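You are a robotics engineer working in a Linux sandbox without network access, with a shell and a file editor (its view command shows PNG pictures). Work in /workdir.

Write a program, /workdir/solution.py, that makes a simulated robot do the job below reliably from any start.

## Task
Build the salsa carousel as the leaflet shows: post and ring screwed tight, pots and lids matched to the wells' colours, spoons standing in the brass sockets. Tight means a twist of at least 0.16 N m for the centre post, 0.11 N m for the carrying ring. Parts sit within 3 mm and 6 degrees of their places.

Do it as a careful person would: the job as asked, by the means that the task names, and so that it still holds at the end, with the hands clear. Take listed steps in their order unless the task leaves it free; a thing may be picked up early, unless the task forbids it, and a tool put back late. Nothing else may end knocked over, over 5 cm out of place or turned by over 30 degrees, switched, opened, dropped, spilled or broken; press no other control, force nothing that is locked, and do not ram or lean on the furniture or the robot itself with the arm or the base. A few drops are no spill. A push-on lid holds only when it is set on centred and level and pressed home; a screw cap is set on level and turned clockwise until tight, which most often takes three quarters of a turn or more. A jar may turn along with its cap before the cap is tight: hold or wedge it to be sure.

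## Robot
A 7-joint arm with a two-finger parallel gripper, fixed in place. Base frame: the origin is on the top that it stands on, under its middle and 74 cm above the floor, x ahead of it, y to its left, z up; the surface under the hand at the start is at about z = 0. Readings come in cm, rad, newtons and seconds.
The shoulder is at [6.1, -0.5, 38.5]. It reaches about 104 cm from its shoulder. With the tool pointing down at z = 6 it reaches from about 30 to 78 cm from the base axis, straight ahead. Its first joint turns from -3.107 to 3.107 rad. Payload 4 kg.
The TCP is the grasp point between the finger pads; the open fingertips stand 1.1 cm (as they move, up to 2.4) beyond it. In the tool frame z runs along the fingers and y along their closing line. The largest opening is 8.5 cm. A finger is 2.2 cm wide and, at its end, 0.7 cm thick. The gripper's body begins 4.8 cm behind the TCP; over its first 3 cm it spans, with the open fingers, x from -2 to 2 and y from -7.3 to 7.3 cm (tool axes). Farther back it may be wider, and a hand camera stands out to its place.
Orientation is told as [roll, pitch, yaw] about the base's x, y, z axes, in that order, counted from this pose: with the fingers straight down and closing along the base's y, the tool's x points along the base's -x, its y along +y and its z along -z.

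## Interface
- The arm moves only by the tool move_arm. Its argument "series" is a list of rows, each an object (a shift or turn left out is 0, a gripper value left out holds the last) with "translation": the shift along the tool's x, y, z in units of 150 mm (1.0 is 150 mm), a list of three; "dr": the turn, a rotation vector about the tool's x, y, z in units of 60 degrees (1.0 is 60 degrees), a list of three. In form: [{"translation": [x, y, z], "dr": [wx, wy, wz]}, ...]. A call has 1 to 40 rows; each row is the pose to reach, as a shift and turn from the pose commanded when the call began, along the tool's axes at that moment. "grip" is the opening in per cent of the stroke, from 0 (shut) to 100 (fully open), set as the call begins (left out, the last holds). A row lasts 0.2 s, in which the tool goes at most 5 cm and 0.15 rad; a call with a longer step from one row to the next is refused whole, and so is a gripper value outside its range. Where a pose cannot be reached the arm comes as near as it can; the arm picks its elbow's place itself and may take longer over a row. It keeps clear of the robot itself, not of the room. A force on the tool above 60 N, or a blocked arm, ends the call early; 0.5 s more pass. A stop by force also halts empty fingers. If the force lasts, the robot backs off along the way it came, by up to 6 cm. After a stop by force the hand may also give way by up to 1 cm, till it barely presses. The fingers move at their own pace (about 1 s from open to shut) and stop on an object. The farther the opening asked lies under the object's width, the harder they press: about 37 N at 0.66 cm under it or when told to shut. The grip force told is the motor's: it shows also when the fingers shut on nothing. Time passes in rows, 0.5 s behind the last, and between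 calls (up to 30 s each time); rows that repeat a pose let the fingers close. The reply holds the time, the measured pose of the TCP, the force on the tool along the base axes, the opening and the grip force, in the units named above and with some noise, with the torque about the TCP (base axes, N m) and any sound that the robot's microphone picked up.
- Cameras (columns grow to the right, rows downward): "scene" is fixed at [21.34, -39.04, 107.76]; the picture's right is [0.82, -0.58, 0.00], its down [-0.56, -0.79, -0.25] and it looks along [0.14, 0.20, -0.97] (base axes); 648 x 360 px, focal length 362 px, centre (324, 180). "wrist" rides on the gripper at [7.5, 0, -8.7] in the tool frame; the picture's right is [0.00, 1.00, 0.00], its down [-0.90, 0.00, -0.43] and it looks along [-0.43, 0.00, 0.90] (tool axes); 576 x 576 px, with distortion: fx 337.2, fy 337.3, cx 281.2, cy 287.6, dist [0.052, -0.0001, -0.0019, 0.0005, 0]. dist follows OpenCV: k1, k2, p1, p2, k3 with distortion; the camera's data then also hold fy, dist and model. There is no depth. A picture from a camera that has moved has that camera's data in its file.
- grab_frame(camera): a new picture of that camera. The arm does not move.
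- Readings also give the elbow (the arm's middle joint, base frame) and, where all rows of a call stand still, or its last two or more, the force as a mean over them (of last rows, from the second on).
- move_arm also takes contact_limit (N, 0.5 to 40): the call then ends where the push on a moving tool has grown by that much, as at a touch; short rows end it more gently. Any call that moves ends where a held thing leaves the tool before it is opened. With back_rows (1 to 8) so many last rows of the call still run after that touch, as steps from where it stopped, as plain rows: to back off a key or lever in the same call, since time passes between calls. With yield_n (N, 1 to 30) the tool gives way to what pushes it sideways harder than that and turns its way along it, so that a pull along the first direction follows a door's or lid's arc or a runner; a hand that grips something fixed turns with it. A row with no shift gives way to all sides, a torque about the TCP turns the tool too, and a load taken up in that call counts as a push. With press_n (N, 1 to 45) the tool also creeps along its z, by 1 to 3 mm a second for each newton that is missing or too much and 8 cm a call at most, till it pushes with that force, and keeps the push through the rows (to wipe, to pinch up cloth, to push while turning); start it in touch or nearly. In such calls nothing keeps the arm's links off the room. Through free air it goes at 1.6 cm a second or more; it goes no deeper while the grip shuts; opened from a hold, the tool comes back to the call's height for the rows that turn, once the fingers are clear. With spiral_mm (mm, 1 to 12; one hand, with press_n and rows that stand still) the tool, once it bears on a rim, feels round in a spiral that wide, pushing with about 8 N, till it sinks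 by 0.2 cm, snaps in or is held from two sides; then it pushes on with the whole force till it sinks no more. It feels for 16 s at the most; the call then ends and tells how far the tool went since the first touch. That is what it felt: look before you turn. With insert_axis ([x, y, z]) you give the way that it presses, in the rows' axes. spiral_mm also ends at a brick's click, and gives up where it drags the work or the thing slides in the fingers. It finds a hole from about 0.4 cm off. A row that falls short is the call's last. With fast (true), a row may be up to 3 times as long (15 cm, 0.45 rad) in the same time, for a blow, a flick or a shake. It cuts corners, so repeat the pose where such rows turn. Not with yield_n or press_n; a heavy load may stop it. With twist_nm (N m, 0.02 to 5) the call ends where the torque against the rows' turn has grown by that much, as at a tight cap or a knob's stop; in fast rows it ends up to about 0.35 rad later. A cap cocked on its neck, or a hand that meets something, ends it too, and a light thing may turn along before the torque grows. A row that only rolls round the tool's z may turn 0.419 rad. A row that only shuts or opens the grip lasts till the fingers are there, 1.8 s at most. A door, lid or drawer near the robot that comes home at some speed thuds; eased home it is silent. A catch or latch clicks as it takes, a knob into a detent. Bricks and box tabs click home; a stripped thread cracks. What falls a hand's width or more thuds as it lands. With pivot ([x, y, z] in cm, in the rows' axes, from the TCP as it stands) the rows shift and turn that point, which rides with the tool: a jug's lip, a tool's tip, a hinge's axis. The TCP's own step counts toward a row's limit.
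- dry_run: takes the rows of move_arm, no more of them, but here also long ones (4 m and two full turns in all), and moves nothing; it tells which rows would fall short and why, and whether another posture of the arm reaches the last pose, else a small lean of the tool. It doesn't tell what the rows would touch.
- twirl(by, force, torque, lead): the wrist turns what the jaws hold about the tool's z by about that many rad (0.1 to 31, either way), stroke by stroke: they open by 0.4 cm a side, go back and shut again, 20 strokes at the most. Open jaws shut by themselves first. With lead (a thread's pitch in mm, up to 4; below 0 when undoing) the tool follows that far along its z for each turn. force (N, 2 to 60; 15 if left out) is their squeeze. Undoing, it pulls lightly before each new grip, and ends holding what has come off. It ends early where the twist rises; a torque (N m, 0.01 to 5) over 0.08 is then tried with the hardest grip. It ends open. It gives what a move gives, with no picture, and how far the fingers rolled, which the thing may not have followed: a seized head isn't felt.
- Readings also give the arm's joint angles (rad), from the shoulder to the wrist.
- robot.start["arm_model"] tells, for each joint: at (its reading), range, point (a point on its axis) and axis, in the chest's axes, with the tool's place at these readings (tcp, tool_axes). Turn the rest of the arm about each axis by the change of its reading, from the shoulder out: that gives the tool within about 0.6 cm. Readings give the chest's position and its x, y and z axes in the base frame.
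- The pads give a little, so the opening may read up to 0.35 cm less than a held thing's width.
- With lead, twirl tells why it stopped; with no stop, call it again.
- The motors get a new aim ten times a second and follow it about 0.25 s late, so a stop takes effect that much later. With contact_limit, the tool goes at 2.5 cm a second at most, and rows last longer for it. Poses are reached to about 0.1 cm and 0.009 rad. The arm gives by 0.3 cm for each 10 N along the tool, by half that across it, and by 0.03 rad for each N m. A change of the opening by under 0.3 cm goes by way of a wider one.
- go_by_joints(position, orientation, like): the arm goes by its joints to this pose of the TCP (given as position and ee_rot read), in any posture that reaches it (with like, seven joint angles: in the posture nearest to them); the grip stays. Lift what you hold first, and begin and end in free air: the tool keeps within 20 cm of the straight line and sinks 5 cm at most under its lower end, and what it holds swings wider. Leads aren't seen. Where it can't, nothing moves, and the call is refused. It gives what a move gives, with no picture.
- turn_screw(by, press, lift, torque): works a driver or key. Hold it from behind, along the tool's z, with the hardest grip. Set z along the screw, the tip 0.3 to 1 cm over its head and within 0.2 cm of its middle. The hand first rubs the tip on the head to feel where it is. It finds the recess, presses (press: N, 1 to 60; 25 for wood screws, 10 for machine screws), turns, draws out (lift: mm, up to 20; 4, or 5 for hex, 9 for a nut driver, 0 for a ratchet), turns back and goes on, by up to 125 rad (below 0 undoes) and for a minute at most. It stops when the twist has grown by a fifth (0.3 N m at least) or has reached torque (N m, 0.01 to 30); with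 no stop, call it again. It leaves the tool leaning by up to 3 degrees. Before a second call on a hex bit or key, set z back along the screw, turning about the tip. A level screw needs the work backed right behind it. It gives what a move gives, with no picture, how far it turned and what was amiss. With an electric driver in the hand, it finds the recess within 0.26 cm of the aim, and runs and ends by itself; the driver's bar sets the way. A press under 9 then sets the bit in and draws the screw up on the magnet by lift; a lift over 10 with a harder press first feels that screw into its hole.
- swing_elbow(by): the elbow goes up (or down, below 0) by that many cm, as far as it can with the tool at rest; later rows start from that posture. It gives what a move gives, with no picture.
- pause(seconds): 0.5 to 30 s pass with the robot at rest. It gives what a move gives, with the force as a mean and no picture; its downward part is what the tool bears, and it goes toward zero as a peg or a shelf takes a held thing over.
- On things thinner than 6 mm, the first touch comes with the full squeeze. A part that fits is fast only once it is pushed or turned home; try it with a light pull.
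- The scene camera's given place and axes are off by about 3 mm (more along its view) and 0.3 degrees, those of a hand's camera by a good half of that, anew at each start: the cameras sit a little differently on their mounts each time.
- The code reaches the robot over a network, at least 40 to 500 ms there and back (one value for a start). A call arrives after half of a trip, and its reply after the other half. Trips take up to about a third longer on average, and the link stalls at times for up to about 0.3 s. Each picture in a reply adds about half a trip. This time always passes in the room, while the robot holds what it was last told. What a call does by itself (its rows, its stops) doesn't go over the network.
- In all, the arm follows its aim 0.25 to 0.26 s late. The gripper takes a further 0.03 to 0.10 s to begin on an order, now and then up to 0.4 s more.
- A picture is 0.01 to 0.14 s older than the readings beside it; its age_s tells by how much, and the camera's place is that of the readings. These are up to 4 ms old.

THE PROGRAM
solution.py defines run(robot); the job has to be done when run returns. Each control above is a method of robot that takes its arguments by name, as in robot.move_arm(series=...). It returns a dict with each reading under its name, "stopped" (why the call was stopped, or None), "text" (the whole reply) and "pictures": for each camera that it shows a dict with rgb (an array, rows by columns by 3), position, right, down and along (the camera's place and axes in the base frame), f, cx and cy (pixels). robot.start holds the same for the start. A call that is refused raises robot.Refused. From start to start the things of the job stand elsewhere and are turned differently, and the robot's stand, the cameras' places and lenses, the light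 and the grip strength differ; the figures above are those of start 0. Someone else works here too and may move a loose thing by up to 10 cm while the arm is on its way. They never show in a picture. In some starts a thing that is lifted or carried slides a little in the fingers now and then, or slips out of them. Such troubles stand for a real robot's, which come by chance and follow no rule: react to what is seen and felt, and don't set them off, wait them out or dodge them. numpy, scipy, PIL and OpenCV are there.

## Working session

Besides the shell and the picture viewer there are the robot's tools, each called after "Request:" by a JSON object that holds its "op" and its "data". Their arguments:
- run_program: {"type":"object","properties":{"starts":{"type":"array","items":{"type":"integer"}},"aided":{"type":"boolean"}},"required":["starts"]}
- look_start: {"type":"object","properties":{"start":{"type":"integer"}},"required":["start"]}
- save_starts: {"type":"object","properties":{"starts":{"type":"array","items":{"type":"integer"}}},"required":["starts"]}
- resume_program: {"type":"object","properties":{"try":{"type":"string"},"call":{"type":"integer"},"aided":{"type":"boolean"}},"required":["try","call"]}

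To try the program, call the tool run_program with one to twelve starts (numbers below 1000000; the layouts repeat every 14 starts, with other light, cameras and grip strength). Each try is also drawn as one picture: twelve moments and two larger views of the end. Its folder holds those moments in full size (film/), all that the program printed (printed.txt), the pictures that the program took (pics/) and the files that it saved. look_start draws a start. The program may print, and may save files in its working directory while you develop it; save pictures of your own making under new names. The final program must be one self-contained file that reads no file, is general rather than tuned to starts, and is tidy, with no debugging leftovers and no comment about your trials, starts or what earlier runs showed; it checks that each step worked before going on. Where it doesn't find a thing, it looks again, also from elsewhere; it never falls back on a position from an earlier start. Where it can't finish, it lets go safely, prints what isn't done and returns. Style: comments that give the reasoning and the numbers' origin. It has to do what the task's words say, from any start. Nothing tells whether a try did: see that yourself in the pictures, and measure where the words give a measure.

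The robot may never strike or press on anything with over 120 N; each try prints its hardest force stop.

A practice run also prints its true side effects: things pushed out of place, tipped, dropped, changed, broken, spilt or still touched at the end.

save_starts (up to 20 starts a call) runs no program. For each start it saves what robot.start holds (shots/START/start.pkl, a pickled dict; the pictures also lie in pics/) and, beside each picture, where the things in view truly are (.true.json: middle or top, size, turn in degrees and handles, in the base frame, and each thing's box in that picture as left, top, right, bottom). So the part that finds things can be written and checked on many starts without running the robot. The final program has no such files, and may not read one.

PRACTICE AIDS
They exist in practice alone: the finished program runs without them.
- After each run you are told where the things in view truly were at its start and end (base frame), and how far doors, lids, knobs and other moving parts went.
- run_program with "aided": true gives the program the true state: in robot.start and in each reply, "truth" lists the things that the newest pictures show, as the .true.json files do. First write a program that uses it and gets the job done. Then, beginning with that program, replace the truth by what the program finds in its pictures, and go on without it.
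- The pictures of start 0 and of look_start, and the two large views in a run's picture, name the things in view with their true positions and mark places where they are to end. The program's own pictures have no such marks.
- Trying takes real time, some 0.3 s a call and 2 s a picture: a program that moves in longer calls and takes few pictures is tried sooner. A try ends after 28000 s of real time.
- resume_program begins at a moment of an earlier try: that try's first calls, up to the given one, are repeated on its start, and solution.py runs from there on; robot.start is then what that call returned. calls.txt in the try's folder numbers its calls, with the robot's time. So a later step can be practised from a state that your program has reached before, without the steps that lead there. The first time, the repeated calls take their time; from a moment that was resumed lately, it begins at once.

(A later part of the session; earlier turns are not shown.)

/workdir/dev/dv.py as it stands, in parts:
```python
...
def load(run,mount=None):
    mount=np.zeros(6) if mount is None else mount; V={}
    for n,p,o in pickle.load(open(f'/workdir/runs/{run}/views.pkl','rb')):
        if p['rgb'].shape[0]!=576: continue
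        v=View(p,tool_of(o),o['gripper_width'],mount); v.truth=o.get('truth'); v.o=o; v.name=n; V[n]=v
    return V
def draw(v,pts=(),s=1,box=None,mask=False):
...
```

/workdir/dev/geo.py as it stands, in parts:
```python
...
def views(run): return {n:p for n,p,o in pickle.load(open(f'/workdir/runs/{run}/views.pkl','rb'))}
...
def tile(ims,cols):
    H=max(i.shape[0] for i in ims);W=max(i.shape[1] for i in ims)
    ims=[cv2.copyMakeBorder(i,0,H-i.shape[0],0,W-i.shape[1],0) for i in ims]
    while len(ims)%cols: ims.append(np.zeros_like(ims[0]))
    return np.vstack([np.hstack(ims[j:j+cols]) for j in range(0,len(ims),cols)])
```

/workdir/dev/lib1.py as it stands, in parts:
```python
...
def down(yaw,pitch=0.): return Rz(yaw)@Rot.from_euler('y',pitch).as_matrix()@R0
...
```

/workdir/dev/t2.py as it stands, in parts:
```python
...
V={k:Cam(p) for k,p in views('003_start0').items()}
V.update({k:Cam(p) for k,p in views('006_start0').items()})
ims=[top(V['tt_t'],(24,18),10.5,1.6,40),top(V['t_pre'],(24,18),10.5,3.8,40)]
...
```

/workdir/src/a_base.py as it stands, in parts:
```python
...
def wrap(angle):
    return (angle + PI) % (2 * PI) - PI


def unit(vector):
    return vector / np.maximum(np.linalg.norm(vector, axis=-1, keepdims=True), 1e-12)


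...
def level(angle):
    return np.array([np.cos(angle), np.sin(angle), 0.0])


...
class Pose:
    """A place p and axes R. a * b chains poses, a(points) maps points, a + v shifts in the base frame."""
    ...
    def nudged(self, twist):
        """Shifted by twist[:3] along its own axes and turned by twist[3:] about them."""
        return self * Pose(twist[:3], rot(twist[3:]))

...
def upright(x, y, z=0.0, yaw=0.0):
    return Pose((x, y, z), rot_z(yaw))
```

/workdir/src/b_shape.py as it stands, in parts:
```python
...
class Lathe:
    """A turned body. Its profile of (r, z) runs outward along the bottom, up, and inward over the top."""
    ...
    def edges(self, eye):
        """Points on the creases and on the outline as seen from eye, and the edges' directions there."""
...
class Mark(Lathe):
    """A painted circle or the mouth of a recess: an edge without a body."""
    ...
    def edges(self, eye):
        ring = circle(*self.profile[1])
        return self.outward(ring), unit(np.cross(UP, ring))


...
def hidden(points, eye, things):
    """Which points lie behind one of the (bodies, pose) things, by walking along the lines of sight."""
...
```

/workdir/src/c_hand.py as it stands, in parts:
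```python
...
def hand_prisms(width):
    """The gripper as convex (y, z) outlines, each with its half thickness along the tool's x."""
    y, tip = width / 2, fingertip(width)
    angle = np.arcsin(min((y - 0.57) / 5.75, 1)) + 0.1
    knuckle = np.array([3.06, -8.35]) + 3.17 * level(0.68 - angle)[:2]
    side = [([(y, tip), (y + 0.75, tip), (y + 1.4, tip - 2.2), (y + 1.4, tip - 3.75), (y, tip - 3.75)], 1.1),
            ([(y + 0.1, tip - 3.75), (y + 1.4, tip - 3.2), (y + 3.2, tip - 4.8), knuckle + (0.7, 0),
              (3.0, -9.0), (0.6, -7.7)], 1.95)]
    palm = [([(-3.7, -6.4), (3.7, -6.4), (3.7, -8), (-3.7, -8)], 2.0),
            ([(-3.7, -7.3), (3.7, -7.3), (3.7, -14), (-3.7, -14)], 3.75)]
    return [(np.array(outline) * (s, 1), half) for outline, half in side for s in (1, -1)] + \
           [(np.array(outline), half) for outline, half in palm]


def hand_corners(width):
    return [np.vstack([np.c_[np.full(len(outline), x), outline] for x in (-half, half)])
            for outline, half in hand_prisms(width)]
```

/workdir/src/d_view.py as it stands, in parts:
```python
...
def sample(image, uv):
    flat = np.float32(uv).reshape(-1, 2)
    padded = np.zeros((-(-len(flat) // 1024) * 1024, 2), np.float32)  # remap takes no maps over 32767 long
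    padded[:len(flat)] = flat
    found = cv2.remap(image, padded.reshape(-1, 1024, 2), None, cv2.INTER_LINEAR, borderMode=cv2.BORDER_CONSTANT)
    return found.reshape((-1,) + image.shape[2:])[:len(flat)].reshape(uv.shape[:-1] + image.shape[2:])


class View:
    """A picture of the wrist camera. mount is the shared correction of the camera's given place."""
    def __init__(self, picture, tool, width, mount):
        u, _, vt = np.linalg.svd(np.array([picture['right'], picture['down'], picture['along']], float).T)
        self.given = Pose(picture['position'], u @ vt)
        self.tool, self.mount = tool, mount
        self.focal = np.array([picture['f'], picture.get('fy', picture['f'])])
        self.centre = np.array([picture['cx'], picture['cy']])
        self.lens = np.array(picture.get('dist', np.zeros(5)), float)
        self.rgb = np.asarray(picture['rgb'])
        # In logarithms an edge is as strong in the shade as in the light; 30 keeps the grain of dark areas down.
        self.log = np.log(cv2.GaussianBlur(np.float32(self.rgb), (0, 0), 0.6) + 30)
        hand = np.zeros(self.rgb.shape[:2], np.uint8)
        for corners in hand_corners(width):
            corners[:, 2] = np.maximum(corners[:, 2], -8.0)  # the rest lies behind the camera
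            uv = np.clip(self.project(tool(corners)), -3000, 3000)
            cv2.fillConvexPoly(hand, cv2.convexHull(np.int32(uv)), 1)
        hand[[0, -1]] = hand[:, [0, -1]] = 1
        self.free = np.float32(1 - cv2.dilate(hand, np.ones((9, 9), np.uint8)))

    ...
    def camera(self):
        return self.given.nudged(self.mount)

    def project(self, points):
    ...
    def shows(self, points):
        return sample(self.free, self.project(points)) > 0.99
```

View /workdir/dev/m1.png

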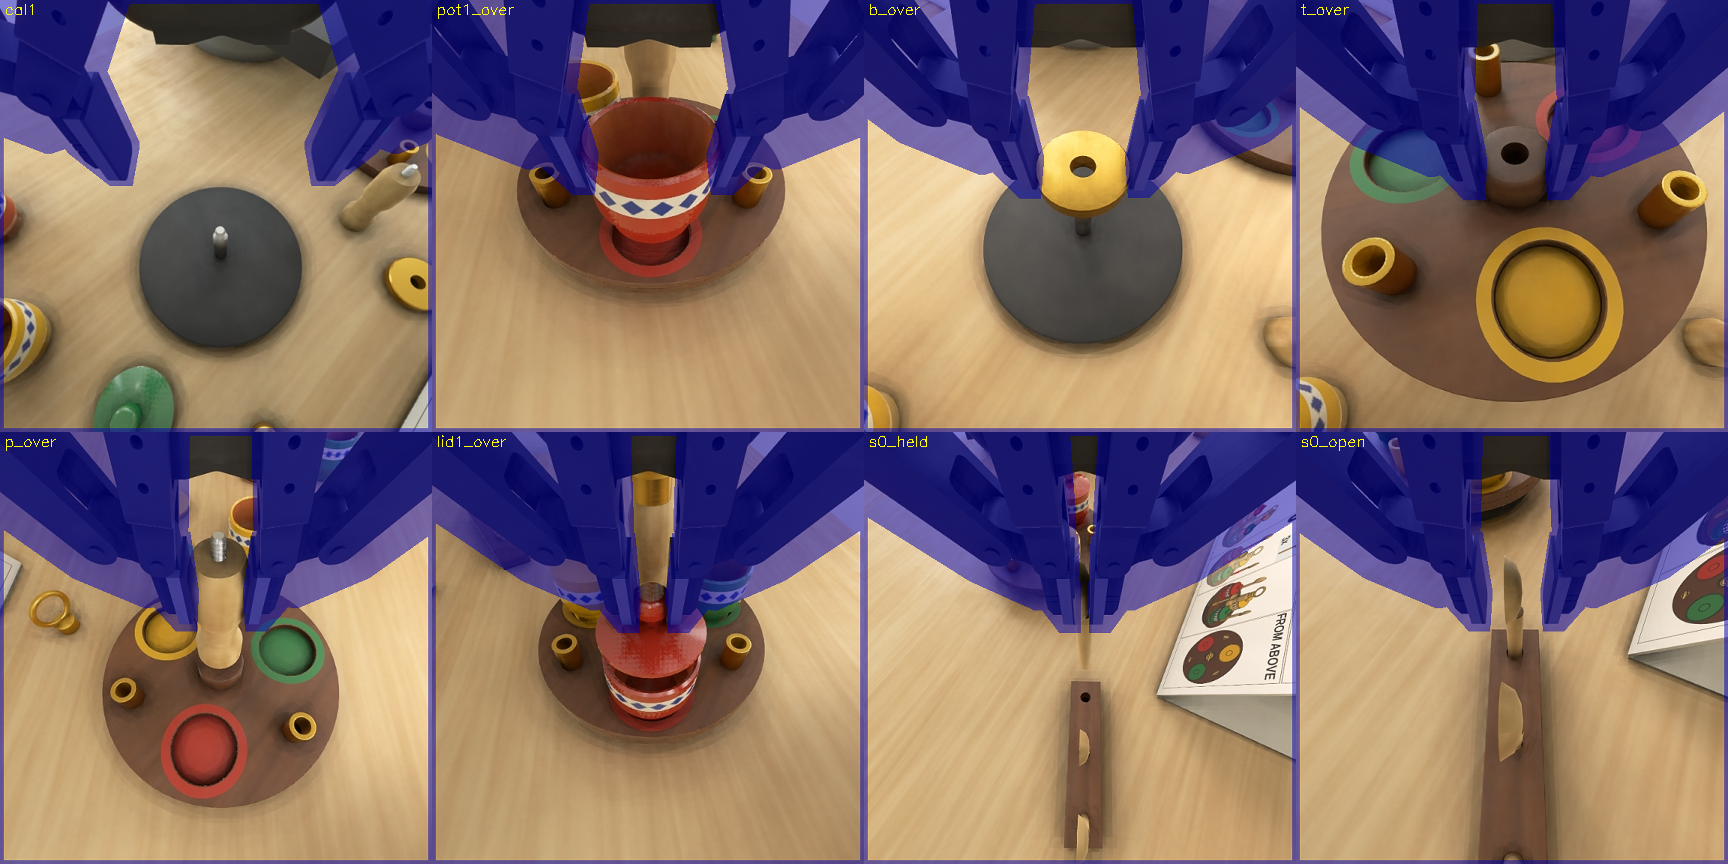

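```bash
cd /workdir/src; python - <<'E'
s=open('c_hand.py').read()
a=s.index("    palm = ["); b=s.index("def hand_corners")
s=s[:a]+'''    palm = np.array([(-3.7, -6.3), (3.7, -6.3), (3.7, -14), (-3.7, -14)]), 3.5
    return [(np.array(outline) * (s, 1), half) for outline, half in side for s in (1, -1)] + [palm]


'''+s[b:]
open('c_hand.py','w').write(s)
E
cat > e_fit.py <<'E'

# ---------------------------------------------------------------- fitting shapes to edges

class Trace:
    """The edges that a shape at a pose should show in a view, and the picture's contrast across each of them."""

    STEP = 0.5   # pixels between samples across an edge
    FAINT = 0.012  # change of log brightness per pixel: about twice what wood grain gives

    def __init__(self, view, bodies, pose, others, span):
        self.view = view
        eye = view.camera.p
        points, ways = map(np.vstack, zip(*[body.edges(pose.inv()(eye)) for body in bodies]))
        self.whole = len(points)
        keep = np.flatnonzero(view.shows(pose(points)))
        keep = keep[~hidden(pose(points[keep]), eye, [(bodies, pose)] + list(others))]
        self.points, ways = points[keep], ways[keep]
        self.uv = view.project(pose(self.points))
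        along = view.project(pose(self.points + 0.05 * ways)) - self.uv
        # An edge that runs along the line of sight is short in the picture and counts for little.
        self.weight = np.minimum(np.linalg.norm(along, axis=1) * 5 / 3.0, 1)
        along = unit(along)
        self.normal = along[:, ::-1] * (1, -1)
        self.offsets = np.arange(-span - 1, span + 1.1, self.STEP)
        if not len(keep):
            self.contrast = np.zeros((0, len(self.offsets)))
            return
        line = self.uv[:, None] + self.offsets[:, None] * self.normal[:, None]
        strip = sum(sample(view.log, line + t * along[:, None]) for t in (-1.2, 0, 1.2)) / 3
        self.contrast = np.linalg.norm(np.gradient(strip, self.STEP, axis=1), axis=2) / np.sqrt(3)
        self.contrast *= sample(view.free, line) > 0.99

    def shift(self, pose):
        """How many pixels each edge point moves across its edge when the shape takes this pose."""
        return np.sum((self.view.project(pose(self.points)) - self.uv) * self.normal, 1)

    def support(self, shifts):
        """How much edge there is at these shifts; the last axis runs over the points."""
        c = self.contrast
        crest = c - 0.35 * (np.roll(c, 4, 1) + np.roll(c, -4, 1))  # favours sharp edges over shading
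        worth = np.clip(crest, 0, None)
        worth = worth / (worth + 2 * self.FAINT) * self.weight[:, None]
        worth[:, [0, -1]] = 0
        index = np.clip(np.rint((shifts - self.offsets[0]) / self.STEP), 0, len(self.offsets) - 1).astype(int)
        return worth[np.arange(len(c)), index].sum(-1)

    def crests(self, around, within):
        """For each point the sub-pixel place of the best edge near the shift around, and the trust in it."""
        c = self.contrast
        peak = np.zeros_like(c)
        peak[:, 1:-1] = c[:, 1:-1] * (c[:, 1:-1] >= c[:, :-2]) * (c[:, 1:-1] > c[:, 2:]) * (c[:, :-2] * c[:, 2:] > 0)
        away = (self.offsets - np.reshape(around, (-1, 1))) / within
        rank = np.sqrt(peak) * (peak > self.FAINT) * np.clip(1 - away ** 2 / 2, 0, None)
        rows, k = np.arange(len(c)), np.clip(rank.argmax(1), 1, c.shape[1] - 2)
        left, top, right = c[rows, k - 1], c[rows, k], c[rows, k + 1]
        place = self.offsets[k] + self.STEP * np.clip((left - right) / (2 * (left + right - 2 * top) - 1e-9), -1, 1)
        return place, (rank[rows, k] > 0) * top / (top + 2 * self.FAINT) * self.weight


def solve(residuals, count, prior, rounds=4):
    """Robust Gauss-Newton from zero. residuals(x) gives (pixels, trust); prior is the spread expected of x."""
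    x = np.zeros(count)
    r, trust = residuals(x)
    jacobian = np.array([(residuals(step)[0] - r) / 1e-4 for step in np.eye(count) * 1e-4]).T
    for _ in range(rounds):
        left = r + jacobian @ x
        weight = trust / (1 + (left / 0.6) ** 2)
        x = -np.linalg.solve(jacobian.T * weight @ jacobian + np.diag(np.asarray(prior, float) ** -2.0),
                             jacobian.T * weight @ r)
    return x


def fit(views, bodies, pose, free, others=()):
    """Moves a shape onto the edges in the views.

    free lists the twists (see Pose.nudged) that the shape may move by, each as large as it is to be searched.
    Returns the pose, the share of its visible edges that the pictures bear out, and how many points those are.
    """
    free = np.array(free, float).reshape(-1, 6)

    def slopes(trace):
        return np.array([trace.shift(pose.nudged(1e-3 * twist)) * 1e3 for twist in free])

    def traces(span):
        made = [Trace(view, bodies, pose, others, span) for view in views]
        return [trace for trace in made if len(trace.points) > 3]

    # Coarse: score a grid of moves against the contrast profiles, twice, the second time more finely.
    for scale in (1.0, 0.3):
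        nearest = min(np.linalg.norm(view.camera.p - pose(bodies[0].middle)) for view in views)
        seen = traces(min(40.0, 3 + scale * 340 / nearest * np.abs(free[:, :3]).max(initial=0.5) * 1.3))
        if not seen:
            return pose, 0.0, 0
        ticks = np.linspace(-scale, scale, min(31, int(4000 ** (1 / len(free))) // 2 * 2 + 1))
        grid = np.stack(np.meshgrid(*[ticks] * len(free)), -1).reshape(-1, len(free))
        score = sum(trace.support(grid @ slopes(trace)) for trace in seen)
        pose = pose.nudged(grid[np.argmax(score * (1 - 0.03 * np.sum(grid ** 2, 1)))] @ free)
    for within in (2.0, 1.2):
        seen = traces(3)
        if not seen:
            return pose, 0.0, 0
        found = [trace.crests(0, within) for trace in seen]
        place, trust = map(np.concatenate, zip(*found))

        def residuals(x):
            return np.concatenate([trace.shift(pose.nudged(x @ free)) for trace in seen]) - place, trust

        x = solve(residuals, len(free), np.ones(len(free)))
        left = residuals(x)[0]
        pose = pose.nudged(x @ free)
    weight = np.concatenate([trace.weight for trace in seen])
    good = weight * (trust > 0) * (np.abs(left) < 0.9)
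    return pose, good.sum() / weight.sum(), good.sum()

E
cat > /workdir/dev/models0.py <<'E'
from dv import *
# editable dimension sets for the dev-side shape fit
D=dict(
foot=dict(R=8,zb=0.1,ze=1.4,Rt=7.6,zt=1.8,rs=0.6,zs=6.6,rs2=0.5,rt=0.4,zt2=7.7,rt2=0.3,ztop=7.8),
bearing=dict(R=2.4,h=1.0,r=0.65),
tt=dict(R=9.7,zb=0.1,zt=1.6,hr=1.76,hz=3.8,hole=0.65,wr=6.08,wo=3.17,wi=2.47,sr=7.3,so=0.9,si=0.56,sz=3.8),
post=dict(r0=1.5,r1=1.5,z1=1.3,r2=1.1,z2=2.6,r3=1.1,z3=3.8,r4=1.4,z4=5.6,r5=1.4,z5=7.7,r6=1.2,z6=8.5,rs=0.3,zs=9.5),
ring=dict(rb=1.05,zb=1.3,r2=0.5,z2=1.7,zc=3.4,R=1.7,r=0.27),
pot=dict(r0=2.3,z1=0.9,r2=2.8,z2=1.8,r3=3.0,z3=2.8,r4=2.9,z4=4.3,r5=3.0,z5=5.2,ri=2.6),
lid=dict(R=3.0,z0=0.6,z1=1.0,rn=0.6,zn=1.8,rk=0.87,zk0=2.4,zk1=3.25,rk2=0.7,zk2=3.4),
block=dict(a=8,b=1.8,h=3,hr=0.56),
spoon=dict(r=0.5,top=7.6,zc=9.4,a=1.4,b=1.9,x0=0.4,r1=0.75,d1=0.55,r2=0.35,d2=0.8),
)
def mk(k,d):
    g=type('G',(),d)
    if k=='foot': return [Lathe([(0,0),(g.R,0),(g.R,g.ze),(g.Rt,g.zt),(0,g.zt)]),Lathe([(0,1.8),(g.rs,1.8),(g.rs,g.zs),(g.rt,g.zs+0.1),(g.rt,g.zt2),(g.rt2,g.ztop),(0,g.ztop)])]
    if k=='bearing': return [Lathe([(g.r,0),(g.R,0),(g.R,g.h),(g.r,g.h)])]
    if k=='tt':
        B=[Lathe([(0.65,0),(g.R,0),(g.R,g.zt),(0.65,g.zt)]),Lathe([(g.hole,1.2),(g.hr,1.2),(g.hr,g.hz),(g.hole,g.hz)])]
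        for j in range(3):
            e=level(j*2*PI/3); B+=[Mark(g.wo,g.zt,e*g.wr),Mark(g.wi,g.zt,e*g.wr),Lathe([(g.si,1.2),(g.so,1.2),(g.so,g.sz),(g.si,g.sz)],level(j*2*PI/3+PI/3)*g.sr)]
        return B
    if k=='post': return [Lathe([(0,0),(g.r0,0),(g.r1,g.z1),(g.r2,g.z2),(g.r3,g.z3),(g.r4,g.z4),(g.r5,g.z5),(g.r6,g.z6),(0,g.z6)]),Lathe([(0,8.3),(g.rs,8.3),(g.rs,g.zs),(0,g.zs)])]
    if k=='ring':
        a=np.arange(12)*PI/6
        return [Lathe([(0,0),(g.rb,0),(g.rb,g.zb),(g.r2,g.z2),(0,g.z2)]),Lathe(np.c_[g.R+g.r*np.cos(a),g.r*np.sin(a)],(0,0,g.zc),rot([PI/2,0,0]))]
    if k=='pot': return [Lathe([(0,0),(g.r0,0),(g.r0,g.z1),(g.r2,g.z2),(g.r3,g.z3),(g.r4,g.z4),(g.r5,g.z5),(g.ri,g.z5),(g.ri,2.8),(1.8,0.8),(0,0.8)])]
    if k=='lid': return [Lathe([(0,0),(2.4,0),(2.4,g.z0),(g.R,g.z0),(g.R,g.z1),(g.rn,g.zn),(g.rn,2.2),(g.rk,g.zk0),(g.rk,g.zk1),(g.rk2,g.zk2),(0,g.zk2)])]
    if k=='block': return [Box((-g.a,-g.b,0),(g.a,g.b,g.h))]+[Mark(g.hr,g.h,(x,0,0)) for x in (-6,0,6)]
    if k=='spoon':
        ax=np.array([[0,0,1.],[g.a,0,0],[0,g.b,0]]); s=1/1.4; ax[1,0]*=s; ax[2,1]*=s
        return [Lathe([(0,0),(g.r,0),(g.r,g.top),(0,g.top)]),Lathe([(0,-g.d2),(g.r2*1.4,-g.d2),(g.r1*1.4,-g.d1),(1.4,0),(0,0)],(g.x0,0,g.zc),ax,crease=1.0)]
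NAME={'carousel foot':'foot','bearing ring':'bearing','turntable':'tt','centre post':'post','carrying ring':'ring','salsa pot':'pot','pot lid':'lid','spoon block':'block','salsa spoon':'spoon'}
def truepose(t):
    k=NAME[t['name']]; yaw=np.radians(t['yaw'])+{'tt':PI/2,'spoon':-PI/2}.get(k,0)
    return k,upright(t['centre'][0],t['centre'][1],t['foot_top_z'][0],yaw)
E
cd /workdir/dev; cat > t3.py <<'E'
from models0 import *
import time
A=load('003_start0')
for n,v in A.items(): print(n,v.truth is not None,end='; ')
import json
T=json.load(open(glob.glob('/workdir/shots/0/pics/*scene.true.json')[0]))
T=T if isinstance(T,list) else T['things'] if 'things' in T else list(T.values())[0]
for t in T:
    if t['name'] in NAME: print({k:v for k,v in t.items() if k!='box'})
E
python t3.py
```

```text
Traceback (most recent call last):
  File "/workdir/dev/t3.py", line 3, in <module>
    A=load('003_start0')
  File "/workdir/dev/dv.py", line 12, in load
    v=View(p,tool_of(o),o['gripper_width'],mount); v.truth=o.get('truth'); v.o=o; v.name=n; V[n]=v
             ~~~~~~~^^^
  File "/workdir/dev/dv.py", line 7, in tool_of
    def tool_of(o): return Pose(o['position'],Rotation.from_euler('xyz',o['ee_rot']).as_matrix()@TOOL_DOWN)
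                                ~^^^^^^^^^^^^
KeyError: 'position'
```

```bash
cd /workdir/dev; python - <<'E'
s=open('dv.py').read()
s=s.replace("        v=View(p,","""        if 'position' not in o:
            cam=Pose(p['position'],np.array([p['right'],p['down'],p['along']]).T); t=cam*Pose((7.5,0,-8.7),np.array([[0,1,0],[-0.9026,0,-0.4305],[-0.4305,0,0.9026]]).T).inv()
            o=dict(o,position=t.p,ee_rot=Rotation.from_matrix(t.R@TOOL_DOWN).as_euler('xyz'),gripper_width=8.5)
        v=View(p,""")
open('dv.py','w').write(s)
E
python t3.py | cut -c1-220
```

```text
foot_s False; foot_t False; post_s False; cring_s False; cring_t False; bear_t False; tt_t False; tt_s False; pot_t False; pot_s False; lid_s False; spoon_s False; spoon_e False; spoon_t False; {'name': 'carousel foot', 
{'name': 'bearing ring', 'centre': [42.1, 13.6, 0.5], 'size': [4.8, 4.8, 1.0], 'yaw': 63.0, 'tilt': 0, 'foot_top_z': [0.0, 1.0]}
{'name': 'turntable', 'centre': [24.0, 18.0, 1.9], 'size': [19.4, 19.4, 3.8], 'yaw': -42.0, 'tilt': 0, 'foot_top_z': [0.0, 3.8]}
{'name': 'salsa pot', 'centre': [39.2, -31.3, 2.6], 'size': [6.0, 5.8, 5.2], 'yaw': 49.0, 'tilt': 0, 'foot_top_z': [0.0, 5.2]}
{'name': 'pot lid', 'centre': [56.7, -33.5, 1.7], 'size': [6.0, 6.0, 3.4], 'yaw': 63.0, 'tilt': 0, 'foot_top_z': [0.0, 3.4]}
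{'name': 'salsa spoon', 'centre': [61.5, -8.2, 6.0], 'size': [2.8, 1.0, 10.8], 'yaw': -19.0, 'tilt': 0, 'foot_top_z': [0.6, 11.4]}
{'name': 'salsa pot', 'centre': [49.7, -40.5, 2.6], 'size': [6.0, 5.8, 5.2], 'yaw': 15.0, 'tilt': 0, 'foot_top_z': [0.0, 5.2]}
{'name': 'pot lid', 'centre': [51.9, -12.6, 1.7], 'size': [6.0, 6.0, 3.4], 'yaw': 27.0, 'tilt': 0, 'foot_top_z': [0.0, 3.4]}
{'name': 'salsa spoon', 'centre': [67.1, -10.2, 6.0], 'size': [2.8, 1.0, 10.8], 'yaw': -19.0, 'tilt': 0, 'foot_top_z': [0.6, 11.4]}
{'name': 'salsa pot', 'centre': [46.3, -21.2, 2.6], 'size': [6.0, 5.8, 5.2], 'yaw': 41.0, 'tilt': 0, 'foot_top_z': [0.0, 5.2]}
{'name': 'pot lid', 'centre': [59.9, -18.5, 1.7], 'size': [6.0, 6.0, 3.4], 'yaw': 50.0, 'tilt': 0, 'foot_top_z': [0.0, 3.4]}
{'name': 'salsa spoon', 'centre': [72.8, -12.1, 6.0], 'size': [2.8, 1.0, 10.8], 'yaw': -19.0, 'tilt': 0, 'foot_top_z': [0.6, 11.4]}
{'name': 'centre post', 'centre': [45.9, 6.9, 4.8], 'size': [3.0, 3.0, 9.5], 'yaw': 49.0, 'tilt': 0, 'foot_top_z': [0.0, 9.5]}
{'name': 'carrying ring', 'centre': [52.4, 1.5, 2.7], 'size': [4.2, 2.2, 5.4], 'yaw': -74.0, 'tilt': 0, 'foot_top_z': [0.0, 5.4]}
{'name': 'spoon block', 'centre': [67.1, -10.2, 1.5], 'size': [16.0, 3.6, 3.0], 'yaw': -19.0, 'tilt': 0, 'foot_top_z': [0.0, 3.0]}
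```

```bash
cd /workdir/dev; cat > dims.py <<'E'
from models0 import *
import json,time,copy
from scipy.spatial import cKDTree
mount=np.zeros(6)
V=list(load('003_start0',mount).values())+list(load('013_start0',mount).values())
X=load('006_start0',mount); V+=[X['b_pre'],X['b_open']]
T=json.load(open(glob.glob('/workdir/shots/0/pics/*scene.true.json')[0]))
T=T if isinstance(T,list) else T['things'] if 'things' in T else list(T.values())[0]
P=[list(truepose(t)) for t in T if t['name'] in NAME]
VV=[list(V) for _ in P]
Y=load('008_start0',mount);Z=load('011_start0',mount);W=load('012_start0',mount)
cnt={}
for i,(k,p) in enumerate(P):
    j=cnt[k]=cnt.get(k,-1)+1
    VV[i]+={'tt':[X['t_pre'],X['t_open']],'post':[X['p_pre'],X['p_open']],'ring':[Y['c_pre'],Y['c_open']],'pot':[Z[f'pot{j}_pre'],Z[f'pot{j}_open']],'lid':[Z[f'lid{j}_pre'],Z[f'lid{j}_open']],'spoon':[W[f's{j}_pre'],W[f's{j}_open']],'block':[W['s0_pre']]}.get(k,[])
if os.path.exists('dims.pkl') and len(sys.argv)<3:
    D0,m,PP=pickle.load(open('dims.pkl','rb')); mount[:]=m
    for k in D: D[k].update({a:b for a,b in D0[k].items() if a in D[k]})
    for a,b in zip(P,PP): a[1]=Pose(*b)
FIX={('bearing','h'),('foot','zb'),('tt','zb'),('block','h')}
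def freeof(k): return [0,1,5] if k in('tt','ring','block') else [0,1,3,4,5] if k=='spoon' else [0,1]
for it in range(int(sys.argv[1])):
    B={k:mk(k,D[k]) for k in D}
    dk=[(k,a) for k in D for a in D[k] if (k,a) not in FIX]
    off=np.cumsum([6+len(dk)]+[len(freeof(k)) for k,_ in P]); N=off[-1]
    Bd={}
    for k,a in dk: d=dict(D[k]); d[a]+=0.01; Bd[k,a]=mk(k,d)
    Js=[];rs=[];ws=[];who=[]
    for i,(k,p) in enumerate(P):
        oth=[(B[k2],p2) for j,(k2,p2) in enumerate(P) if j!=i and np.linalg.norm(p2.p-p.p)<20]
        for v in VV[i]:
            if np.linalg.norm(v.camera.p-p.p)>48 : continue
            t=Trace(v,B[k],p,oth,5)
            if len(t.points)<8: continue
            place,tr=t.crests(0,3.0 if it<2 else 1.6)
            J=np.zeros((len(place),N))
            for c in range(6):
                mount[c]+=1e-4; J[:,c]=t.shift(p)/1e-4; mount[c]-=1e-4
            for c,f in enumerate(freeof(k)): J[:,off[i]+c]=t.shift(p.nudged(np.eye(6)[f]*1e-4))/1e-4
            eye=p.inv()(v.camera.p)
            for c,(k2,a) in enumerate(dk):
                if k2!=k: continue
                q,w=map(np.vstack,zip(*[b.edges(eye) for b in Bd[k,a]])); dd,ii=cKDTree(q).query(t.points)
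                e=q[ii]-t.points; e-=w[ii]*np.sum(e*w[ii],1)[:,None]; e[(dd>0.02)]=0
                J[:,6+c]=np.sum((v.project(p(t.points+e))-t.uv)*t.normal,1)/0.01
            Js.append(J);rs.append(-place);ws.append(tr);who+=[k]*len(tr)
    J=np.vstack(Js);r=np.concatenate(rs);w0=np.concatenate(ws);who=np.array(who);x=np.zeros(N)
    prior=np.r_[[0.3]*3,[0.01]*3,[0.1]*len(dk),[0.3]*(N-6-len(dk))]
    for _ in range(6):
        w=w0/(1+((r+J@x)/0.6)**2); x=-np.linalg.solve(J.T*w@J+np.diag(prior**-2.),J.T*w@r)
    mount+=x[:6]
    for c,(k,a) in enumerate(dk): D[k][a]+=x[6+c]
    for i,(k,p) in enumerate(P): tw=np.zeros(6); tw[freeof(k)]=x[off[i]:off[i+1]]; P[i][1]=p.nudged(tw)
    e=np.abs(r+J@x); print(it,np.round(mount,4),{k:round(float(np.median(e[(who==k)&(w0>0)])),2) for k in D})
pickle.dump((D,mount,[(p.p,p.R) for k,p in P]),open('dims.pkl','wb'))
for k in D: print(k,{a:round(float(b),2) for a,b in D[k].items()})
for (k,p),t in zip(P,[t for t in T if t['name'] in NAME]): print(k,np.round(p.p-truepose(t)[1].p,2)[:2],round(np.degrees(wrap(p.yaw-truepose(t)[1].yaw)),1),round(np.degrees(p.tilt),1),end=' | ')
B={k:mk(k,D[k]) for k in D}; ims=[]
byname={v.name:v for v in V}; byname.update(X);byname.update(Y);byname.update(Z);byname.update(W)
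first=lambda k,j=0:[p for k2,p in P if k2==k][j]
for k,j,n in (('foot',0,'foot_s'),('tt',0,'tt_s'),('post',0,'cring_s'),('post',0,'p_open'),('ring',0,'cring_s'),('pot',1,'lid_s'),('pot',0,'pot0_open'),('lid',0,'lid_s'),('lid',0,'lid0_open'),('spoon',1,'spoon_s'),('spoon',0,'s0_open'),('spoon',1,'s0_open')):
    v=byname[n];t=Trace(v,B[k],first(k,j),[],3); lo,hi=t.uv.min(0),t.uv.max(0); h=int((hi-lo).max()/2+8); c=np.clip(np.int32((lo+hi)/2),h,576-h)
    ims.append(draw(v,[(t.uv,(255,0,0))],430/(2*h),(c[0]-h,c[1]-h,c[0]+h,c[1]+h)))
cv2.imwrite('m1.png',tile(ims,4))
E
time python dims.py 7 fresh
```

```text
0 [-0.0584 -0.0207 -0.1098  0.0002  0.0013 -0.0012] {'foot': 0.36, 'bearing': 0.57, 'tt': 0.43, 'post': 0.58, 'ring': 0.4, 'pot': 0.65, 'lid': 0.42, 'block': 0.35, 'spoon': 0.42}
1 [-0.0938 -0.0435 -0.1511 -0.0004  0.0023 -0.0017] {'foot': 0.23, 'bearing': 0.52, 'tt': 0.27, 'post': 0.4, 'ring': 0.31, 'pot': 0.56, 'lid': 0.34, 'block': 0.28, 'spoon': 0.39}
2 [-0.0938 -0.0435 -0.1631 -0.0004  0.0022 -0.0016] {'foot': 0.24, 'bearing': 0.5, 'tt': 0.27, 'post': 0.33, 'ring': 0.28, 'pot': 0.42, 'lid': 0.29, 'block': 0.25, 'spoon': 0.37}
3 [-0.0951 -0.0436 -0.168  -0.0004  0.0022 -0.0016] {'foot': 0.27, 'bearing': 0.5, 'tt': 0.27, 'post': 0.33, 'ring': 0.28, 'pot': 0.36, 'lid': 0.29, 'block': 0.26, 'spoon': 0.36}
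4 [-0.095  -0.0436 -0.1682 -0.0004  0.0022 -0.0016] {'foot': 0.27, 'bearing': 0.49, 'tt': 0.27, 'post': 0.33, 'ring': 0.28, 'pot': 0.36, 'lid': 0.29, 'block': 0.25, 'spoon': 0.36}
5 [-0.0938 -0.0439 -0.1686 -0.0004  0.0021 -0.0016] {'foot': 0.27, 'bearing': 0.49, 'tt': 0.27, 'post': 0.33, 'ring': 0.28, 'pot': 0.34, 'lid': 0.29, 'block': 0.26, 'spoon': 0.36}
6 [-0.0939 -0.0431 -0.1687 -0.0004  0.0021 -0.0016] {'foot': 0.26, 'bearing': 0.5, 'tt': 0.27, 'post': 0.32, 'ring': 0.28, 'pot': 0.35, 'lid': 0.28, 'block': 0.26, 'spoon': 0.36}
foot {'R': 7.85, 'zb': 0.1, 'ze': 1.06, 'Rt': 7.98, 'zt': 1.13, 'rs': 0.59, 'zs': 6.55, 'rs2': 0.5, 'rt': 0.4, 'zt2': 7.64, 'rt2': 0.35, 'ztop': 7.81}
bearing {'R': 2.38, 'h': 1.0, 'r': 0.62}
tt {'R': 9.78, 'zb': 0.1, 'zt': 1.45, 'hr': 1.77, 'hz': 3.61, 'hole': 0.62, 'wr': 6.2, 'wo': 3.2, 'wi': 2.49, 'sr': 7.4, 'so': 0.9, 'si': 0.54, 'sz': 3.86}
post {'r0': 1.47, 'r1': 1.5, 'z1': 1.68, 'r2': 1.06, 'z2': 2.54, 'r3': 1.09, 'z3': 3.66, 'r4': 1.4, 'z4': 5.2, 'r5': 1.39, 'z5': 7.64, 'r6': 1.09, 'z6': 8.58, 'rs': 0.29, 'zs': 9.44}
ring {'rb': 1.06, 'zb': 1.21, 'r2': 0.43, 'z2': 1.86, 'zc': 3.37, 'R': 1.68, 'r': 0.27}
pot {'r0': 2.31, 'z1': 0.8, 'r2': 2.96, 'z2': 1.96, 'r3': 2.85, 'z3': 2.91, 'r4': 2.88, 'z4': 4.3, 'r5': 2.99, 'z5': 5.28, 'ri': 2.63}
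lid {'R': 3.0, 'z0': 0.68, 'z1': 0.95, 'rn': 0.79, 'zn': 1.74, 'rk': 0.87, 'zk0': 2.34, 'zk1': 3.25, 'rk2': 0.89, 'zk2': 3.26}
block {'a': 7.99, 'b': 1.8, 'h': 3.0, 'hr': 0.53}
spoon {'r': 0.5, 'top': 7.56, 'zc': 9.42, 'a': 1.38, 'b': 1.79, 'x0': 0.4, 'r1': 0.84, 'd1': 0.51, 'r2': 0.43, 'd2': 0.77}
foot [0.05 0.02] 0.0 0.0 | bearing [-0.01  0.06] 0.0 0.0 | tt [0.03 0.05] 0.2 0.0 | pot [0.06 0.06] 0.0 0.0 | lid [0.06 0.03] 0.0 0.0 | spoon [-0.02  0.03] 0.7 0.2 | pot [-0.01  0.05] 0.0 0.0 | lid [ 0.05 -0.01] 0.0 0.0 | spoon [0.11 0.11] 0.5 0.6 | pot [0.04 0.02] 0.0 0.0 | lid [ 0.06 -0.02] 0.0 0.0 | spoon [ 0.03 -0.  ] -0.0 0.4 | post [-0.03  0.04] 0.0 0.0 | ring [-0.02 -0.01] 0.1 0.0 | block [0.06 0.07] -0.1 0.0 | Traceback (most recent call last):
  File "/workdir/dev/dims.py", line 62, in <module>
    v=byname[n];t=Trace(v,B[k],first(k,j),[],3); lo,hi=t.uv.min(0),t.uv.max(0); h=int((hi-lo).max()/2+8); c=np.clip(np.int32((lo+hi)/2),h,576-h)
                                                       ~~~~~~~~^^^
    return umr_minimum(a, axis, None, out, keepdims, initial, where)
ValueError: zero-size array to reduction operation minimum which has no identity

real	1m15.341s
user	1m11.581s
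sys	0m6.300s
```

View /workdir/dev/m1.png

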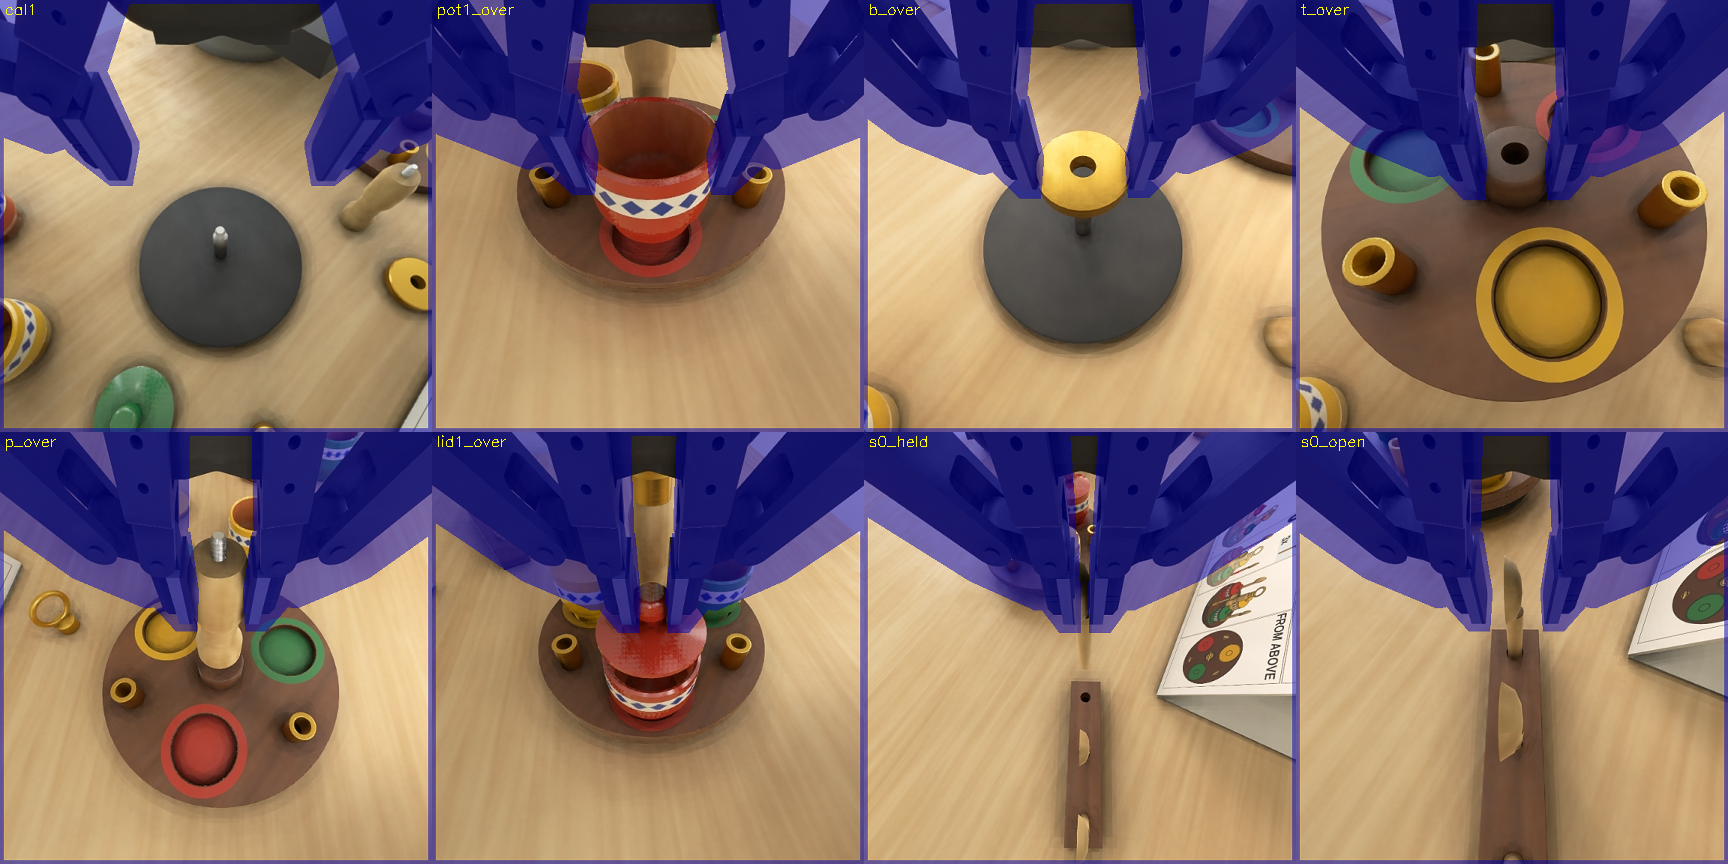

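```bash
cd /workdir/dev; python - <<'E'
s=open('dims.py').read()
s=s.replace("    j=cnt[k]=cnt.get(k,-1)+1\n","    j=0\n    if k in('pot','lid','spoon'): j=min(range(3),key=lambda j:np.linalg.norm({**Z,**W}[f'{k if k!=\"spoon\" else \"s\"}{j}_open'].tool.p[:2]-p.p[:2]))\n    cnt[k,j]=i\n")
s=s.replace("first=lambda k,j=0:[p for k2,p in P if k2==k][j]","first=lambda k,j=0:P[cnt[k,j]][1]")
s=s.replace("('pot',1,'lid_s')","('pot',1,'pot1_pre')").replace("('lid',0,'lid_s')","('lid',1,'lid1_pre')")
open('dims.py','w').write(s)
s=open('/workdir/src/d_view.py').read()
s=s.replace("""        # In logarithms an edge is as strong in the shade as in the light; 30 keeps the grain of dark areas down.
        self.log = np.log(cv2.GaussianBlur(np.float32(self.rgb), (0, 0), 0.6) + 30)
""","""        self.soft = cv2.GaussianBlur(np.float32(self.rgb), (0, 0), 0.6)
""")
open('/workdir/src/d_view.py','w').write(s)
s=open('/workdir/src/e_fit.py').read()
s=s.replace("view.log","view.soft")
s=s.replace("""        self.contrast *= sample(view.free, line) > 0.99
""","""        # Taken as a share of the brightness there, an edge is as strong in the shade as in the light.
        self.contrast *= (sample(view.free, line) > 0.99) / (strip.mean((1, 2))[:, None] + 30)
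""")
open('/workdir/src/e_fit.py','w').write(s)
s=open('dv.py').read()
s=s.replace("v.truth=o.get","v.soft=(v.soft if 'GAM' not in os.environ else np.float32(cv2.GaussianBlur(255*(v.rgb/255.)**float(os.environ['GAM']),(0,0),0.6))); v.truth=o.get")
open('dv.py','w').write(s)
s=open('models0.py').read()
s=s.replace("foot=dict(R=8,zb=0.1,ze=1.4,Rt=7.6,zt=1.8,","foot=dict(R=8,zb=0.1,ze=1.1,Rt=7.5,zt=1.5,").replace("(g.Rt,g.zt),(0,g.zt)]","(g.Rt,g.zt),(0,1.8)]")
open('models0.py','w').write(s)
E
(GAM=2.2 python dims.py 4 fresh | grep -E "^3|foot \{|bearing \{|tt \{" ) & sleep 20; python dims.py 5 fresh | tail -12; wait
```

```text
3 [-0.1035 -0.0467 -0.1686 -0.0006  0.0024 -0.0015] {'foot': 0.29, 'bearing': 0.45, 'tt': 0.22, 'post': 0.3, 'ring': 0.27, 'pot': 0.32, 'lid': 0.33, 'block': 0.24, 'spoon': 0.35}
foot {'R': 7.97, 'zb': 0.1, 'ze': 1.18, 'Rt': 7.92, 'zt': 1.29, 'rs': 0.59, 'zs': 6.57, 'rs2': 0.5, 'rt': 0.38, 'zt2': 7.65, 'rt2': 0.35, 'ztop': 7.79}
bearing {'R': 2.37, 'h': 1.0, 'r': 0.64}
tt {'R': 9.78, 'zb': 0.1, 'zt': 1.46, 'hr': 1.77, 'hz': 3.62, 'hole': 0.65, 'wr': 6.2, 'wo': 3.19, 'wi': 2.53, 'sr': 7.4, 'so': 0.89, 'si': 0.57, 'sz': 3.86}
3 [-0.1029 -0.0492 -0.1688 -0.0006  0.0024 -0.0015] {'foot': 0.25, 'bearing': 0.46, 'tt': 0.24, 'post': 0.32, 'ring': 0.29, 'pot': 0.3, 'lid': 0.3, 'block': 0.25, 'spoon': 0.35}
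4 [-0.1029 -0.049  -0.1692 -0.0006  0.0024 -0.0015] {'foot': 0.23, 'bearing': 0.46, 'tt': 0.24, 'post': 0.32, 'ring': 0.28, 'pot': 0.3, 'lid': 0.31, 'block': 0.25, 'spoon': 0.35}
foot {'R': 7.96, 'zb': 0.1, 'ze': 1.3, 'Rt': 7.97, 'zt': 1.16, 'rs': 0.6, 'zs': 6.54, 'rs2': 0.5, 'rt': 0.39, 'zt2': 7.64, 'rt2': 0.35, 'ztop': 7.79}
bearing {'R': 2.37, 'h': 1.0, 'r': 0.63}
tt {'R': 9.78, 'zb': 0.1, 'zt': 1.46, 'hr': 1.79, 'hz': 3.61, 'hole': 0.63, 'wr': 6.2, 'wo': 3.2, 'wi': 2.51, 'sr': 7.4, 'so': 0.89, 'si': 0.56, 'sz': 3.86}
post {'r0': 1.48, 'r1': 1.5, 'z1': 1.68, 'r2': 1.07, 'z2': 2.52, 'r3': 1.1, 'z3': 3.68, 'r4': 1.4, 'z4': 5.23, 'r5': 1.39, 'z5': 7.65, 'r6': 1.09, 'z6': 8.58, 'rs': 0.29, 'zs': 9.43}
ring {'rb': 1.08, 'zb': 1.23, 'r2': 0.37, 'z2': 1.83, 'zc': 3.36, 'R': 1.68, 'r': 0.29}
pot {'r0': 2.31, 'z1': 0.75, 'r2': 2.92, 'z2': 1.91, 'r3': 3.01, 'z3': 2.59, 'r4': 2.93, 'z4': 4.37, 'r5': 2.99, 'z5': 5.27, 'ri': 2.64}
lid {'R': 2.99, 'z0': 0.7, 'z1': 0.97, 'rn': 0.79, 'zn': 1.75, 'rk': 0.88, 'zk0': 2.36, 'zk1': 3.27, 'rk2': 0.77, 'zk2': 3.41}
block {'a': 8.0, 'b': 1.8, 'h': 3.0, 'hr': 0.55}
spoon {'r': 0.5, 'top': 7.55, 'zc': 9.43, 'a': 1.39, 'b': 1.79, 'x0': 0.4, 'r1': 0.83, 'd1': 0.53, 'r2': 0.38, 'd2': 0.78}
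foot [0.05 0.02] 0.0 0.0 | bearing [-0.01  0.05] 0.0 0.0 | tt [0.03 0.05] 0.2 0.0 | pot [0.05 0.05] 0.0 0.0 | lid [0.04 0.04] 0.0 0.0 | spoon [-0.01  0.02] 0.6 0.2 | pot [-0.    0.05] 0.0 0.0 | lid [ 0.04 -0.01] 0.0 0.0 | spoon [0.12 0.11] 0.7 0.6 | pot [0.04 0.01] 0.0 0.0 | lid [ 0.05 -0.02] 0.0 0.0 | spoon [ 0.04 -0.01] 0.1 0.4 | post [-0.02  0.03] 0.0 0.0 | ring [-0.01 -0.01] 0.0 0.0 | block [0.07 0.07] -0.1 0.0 | 
```

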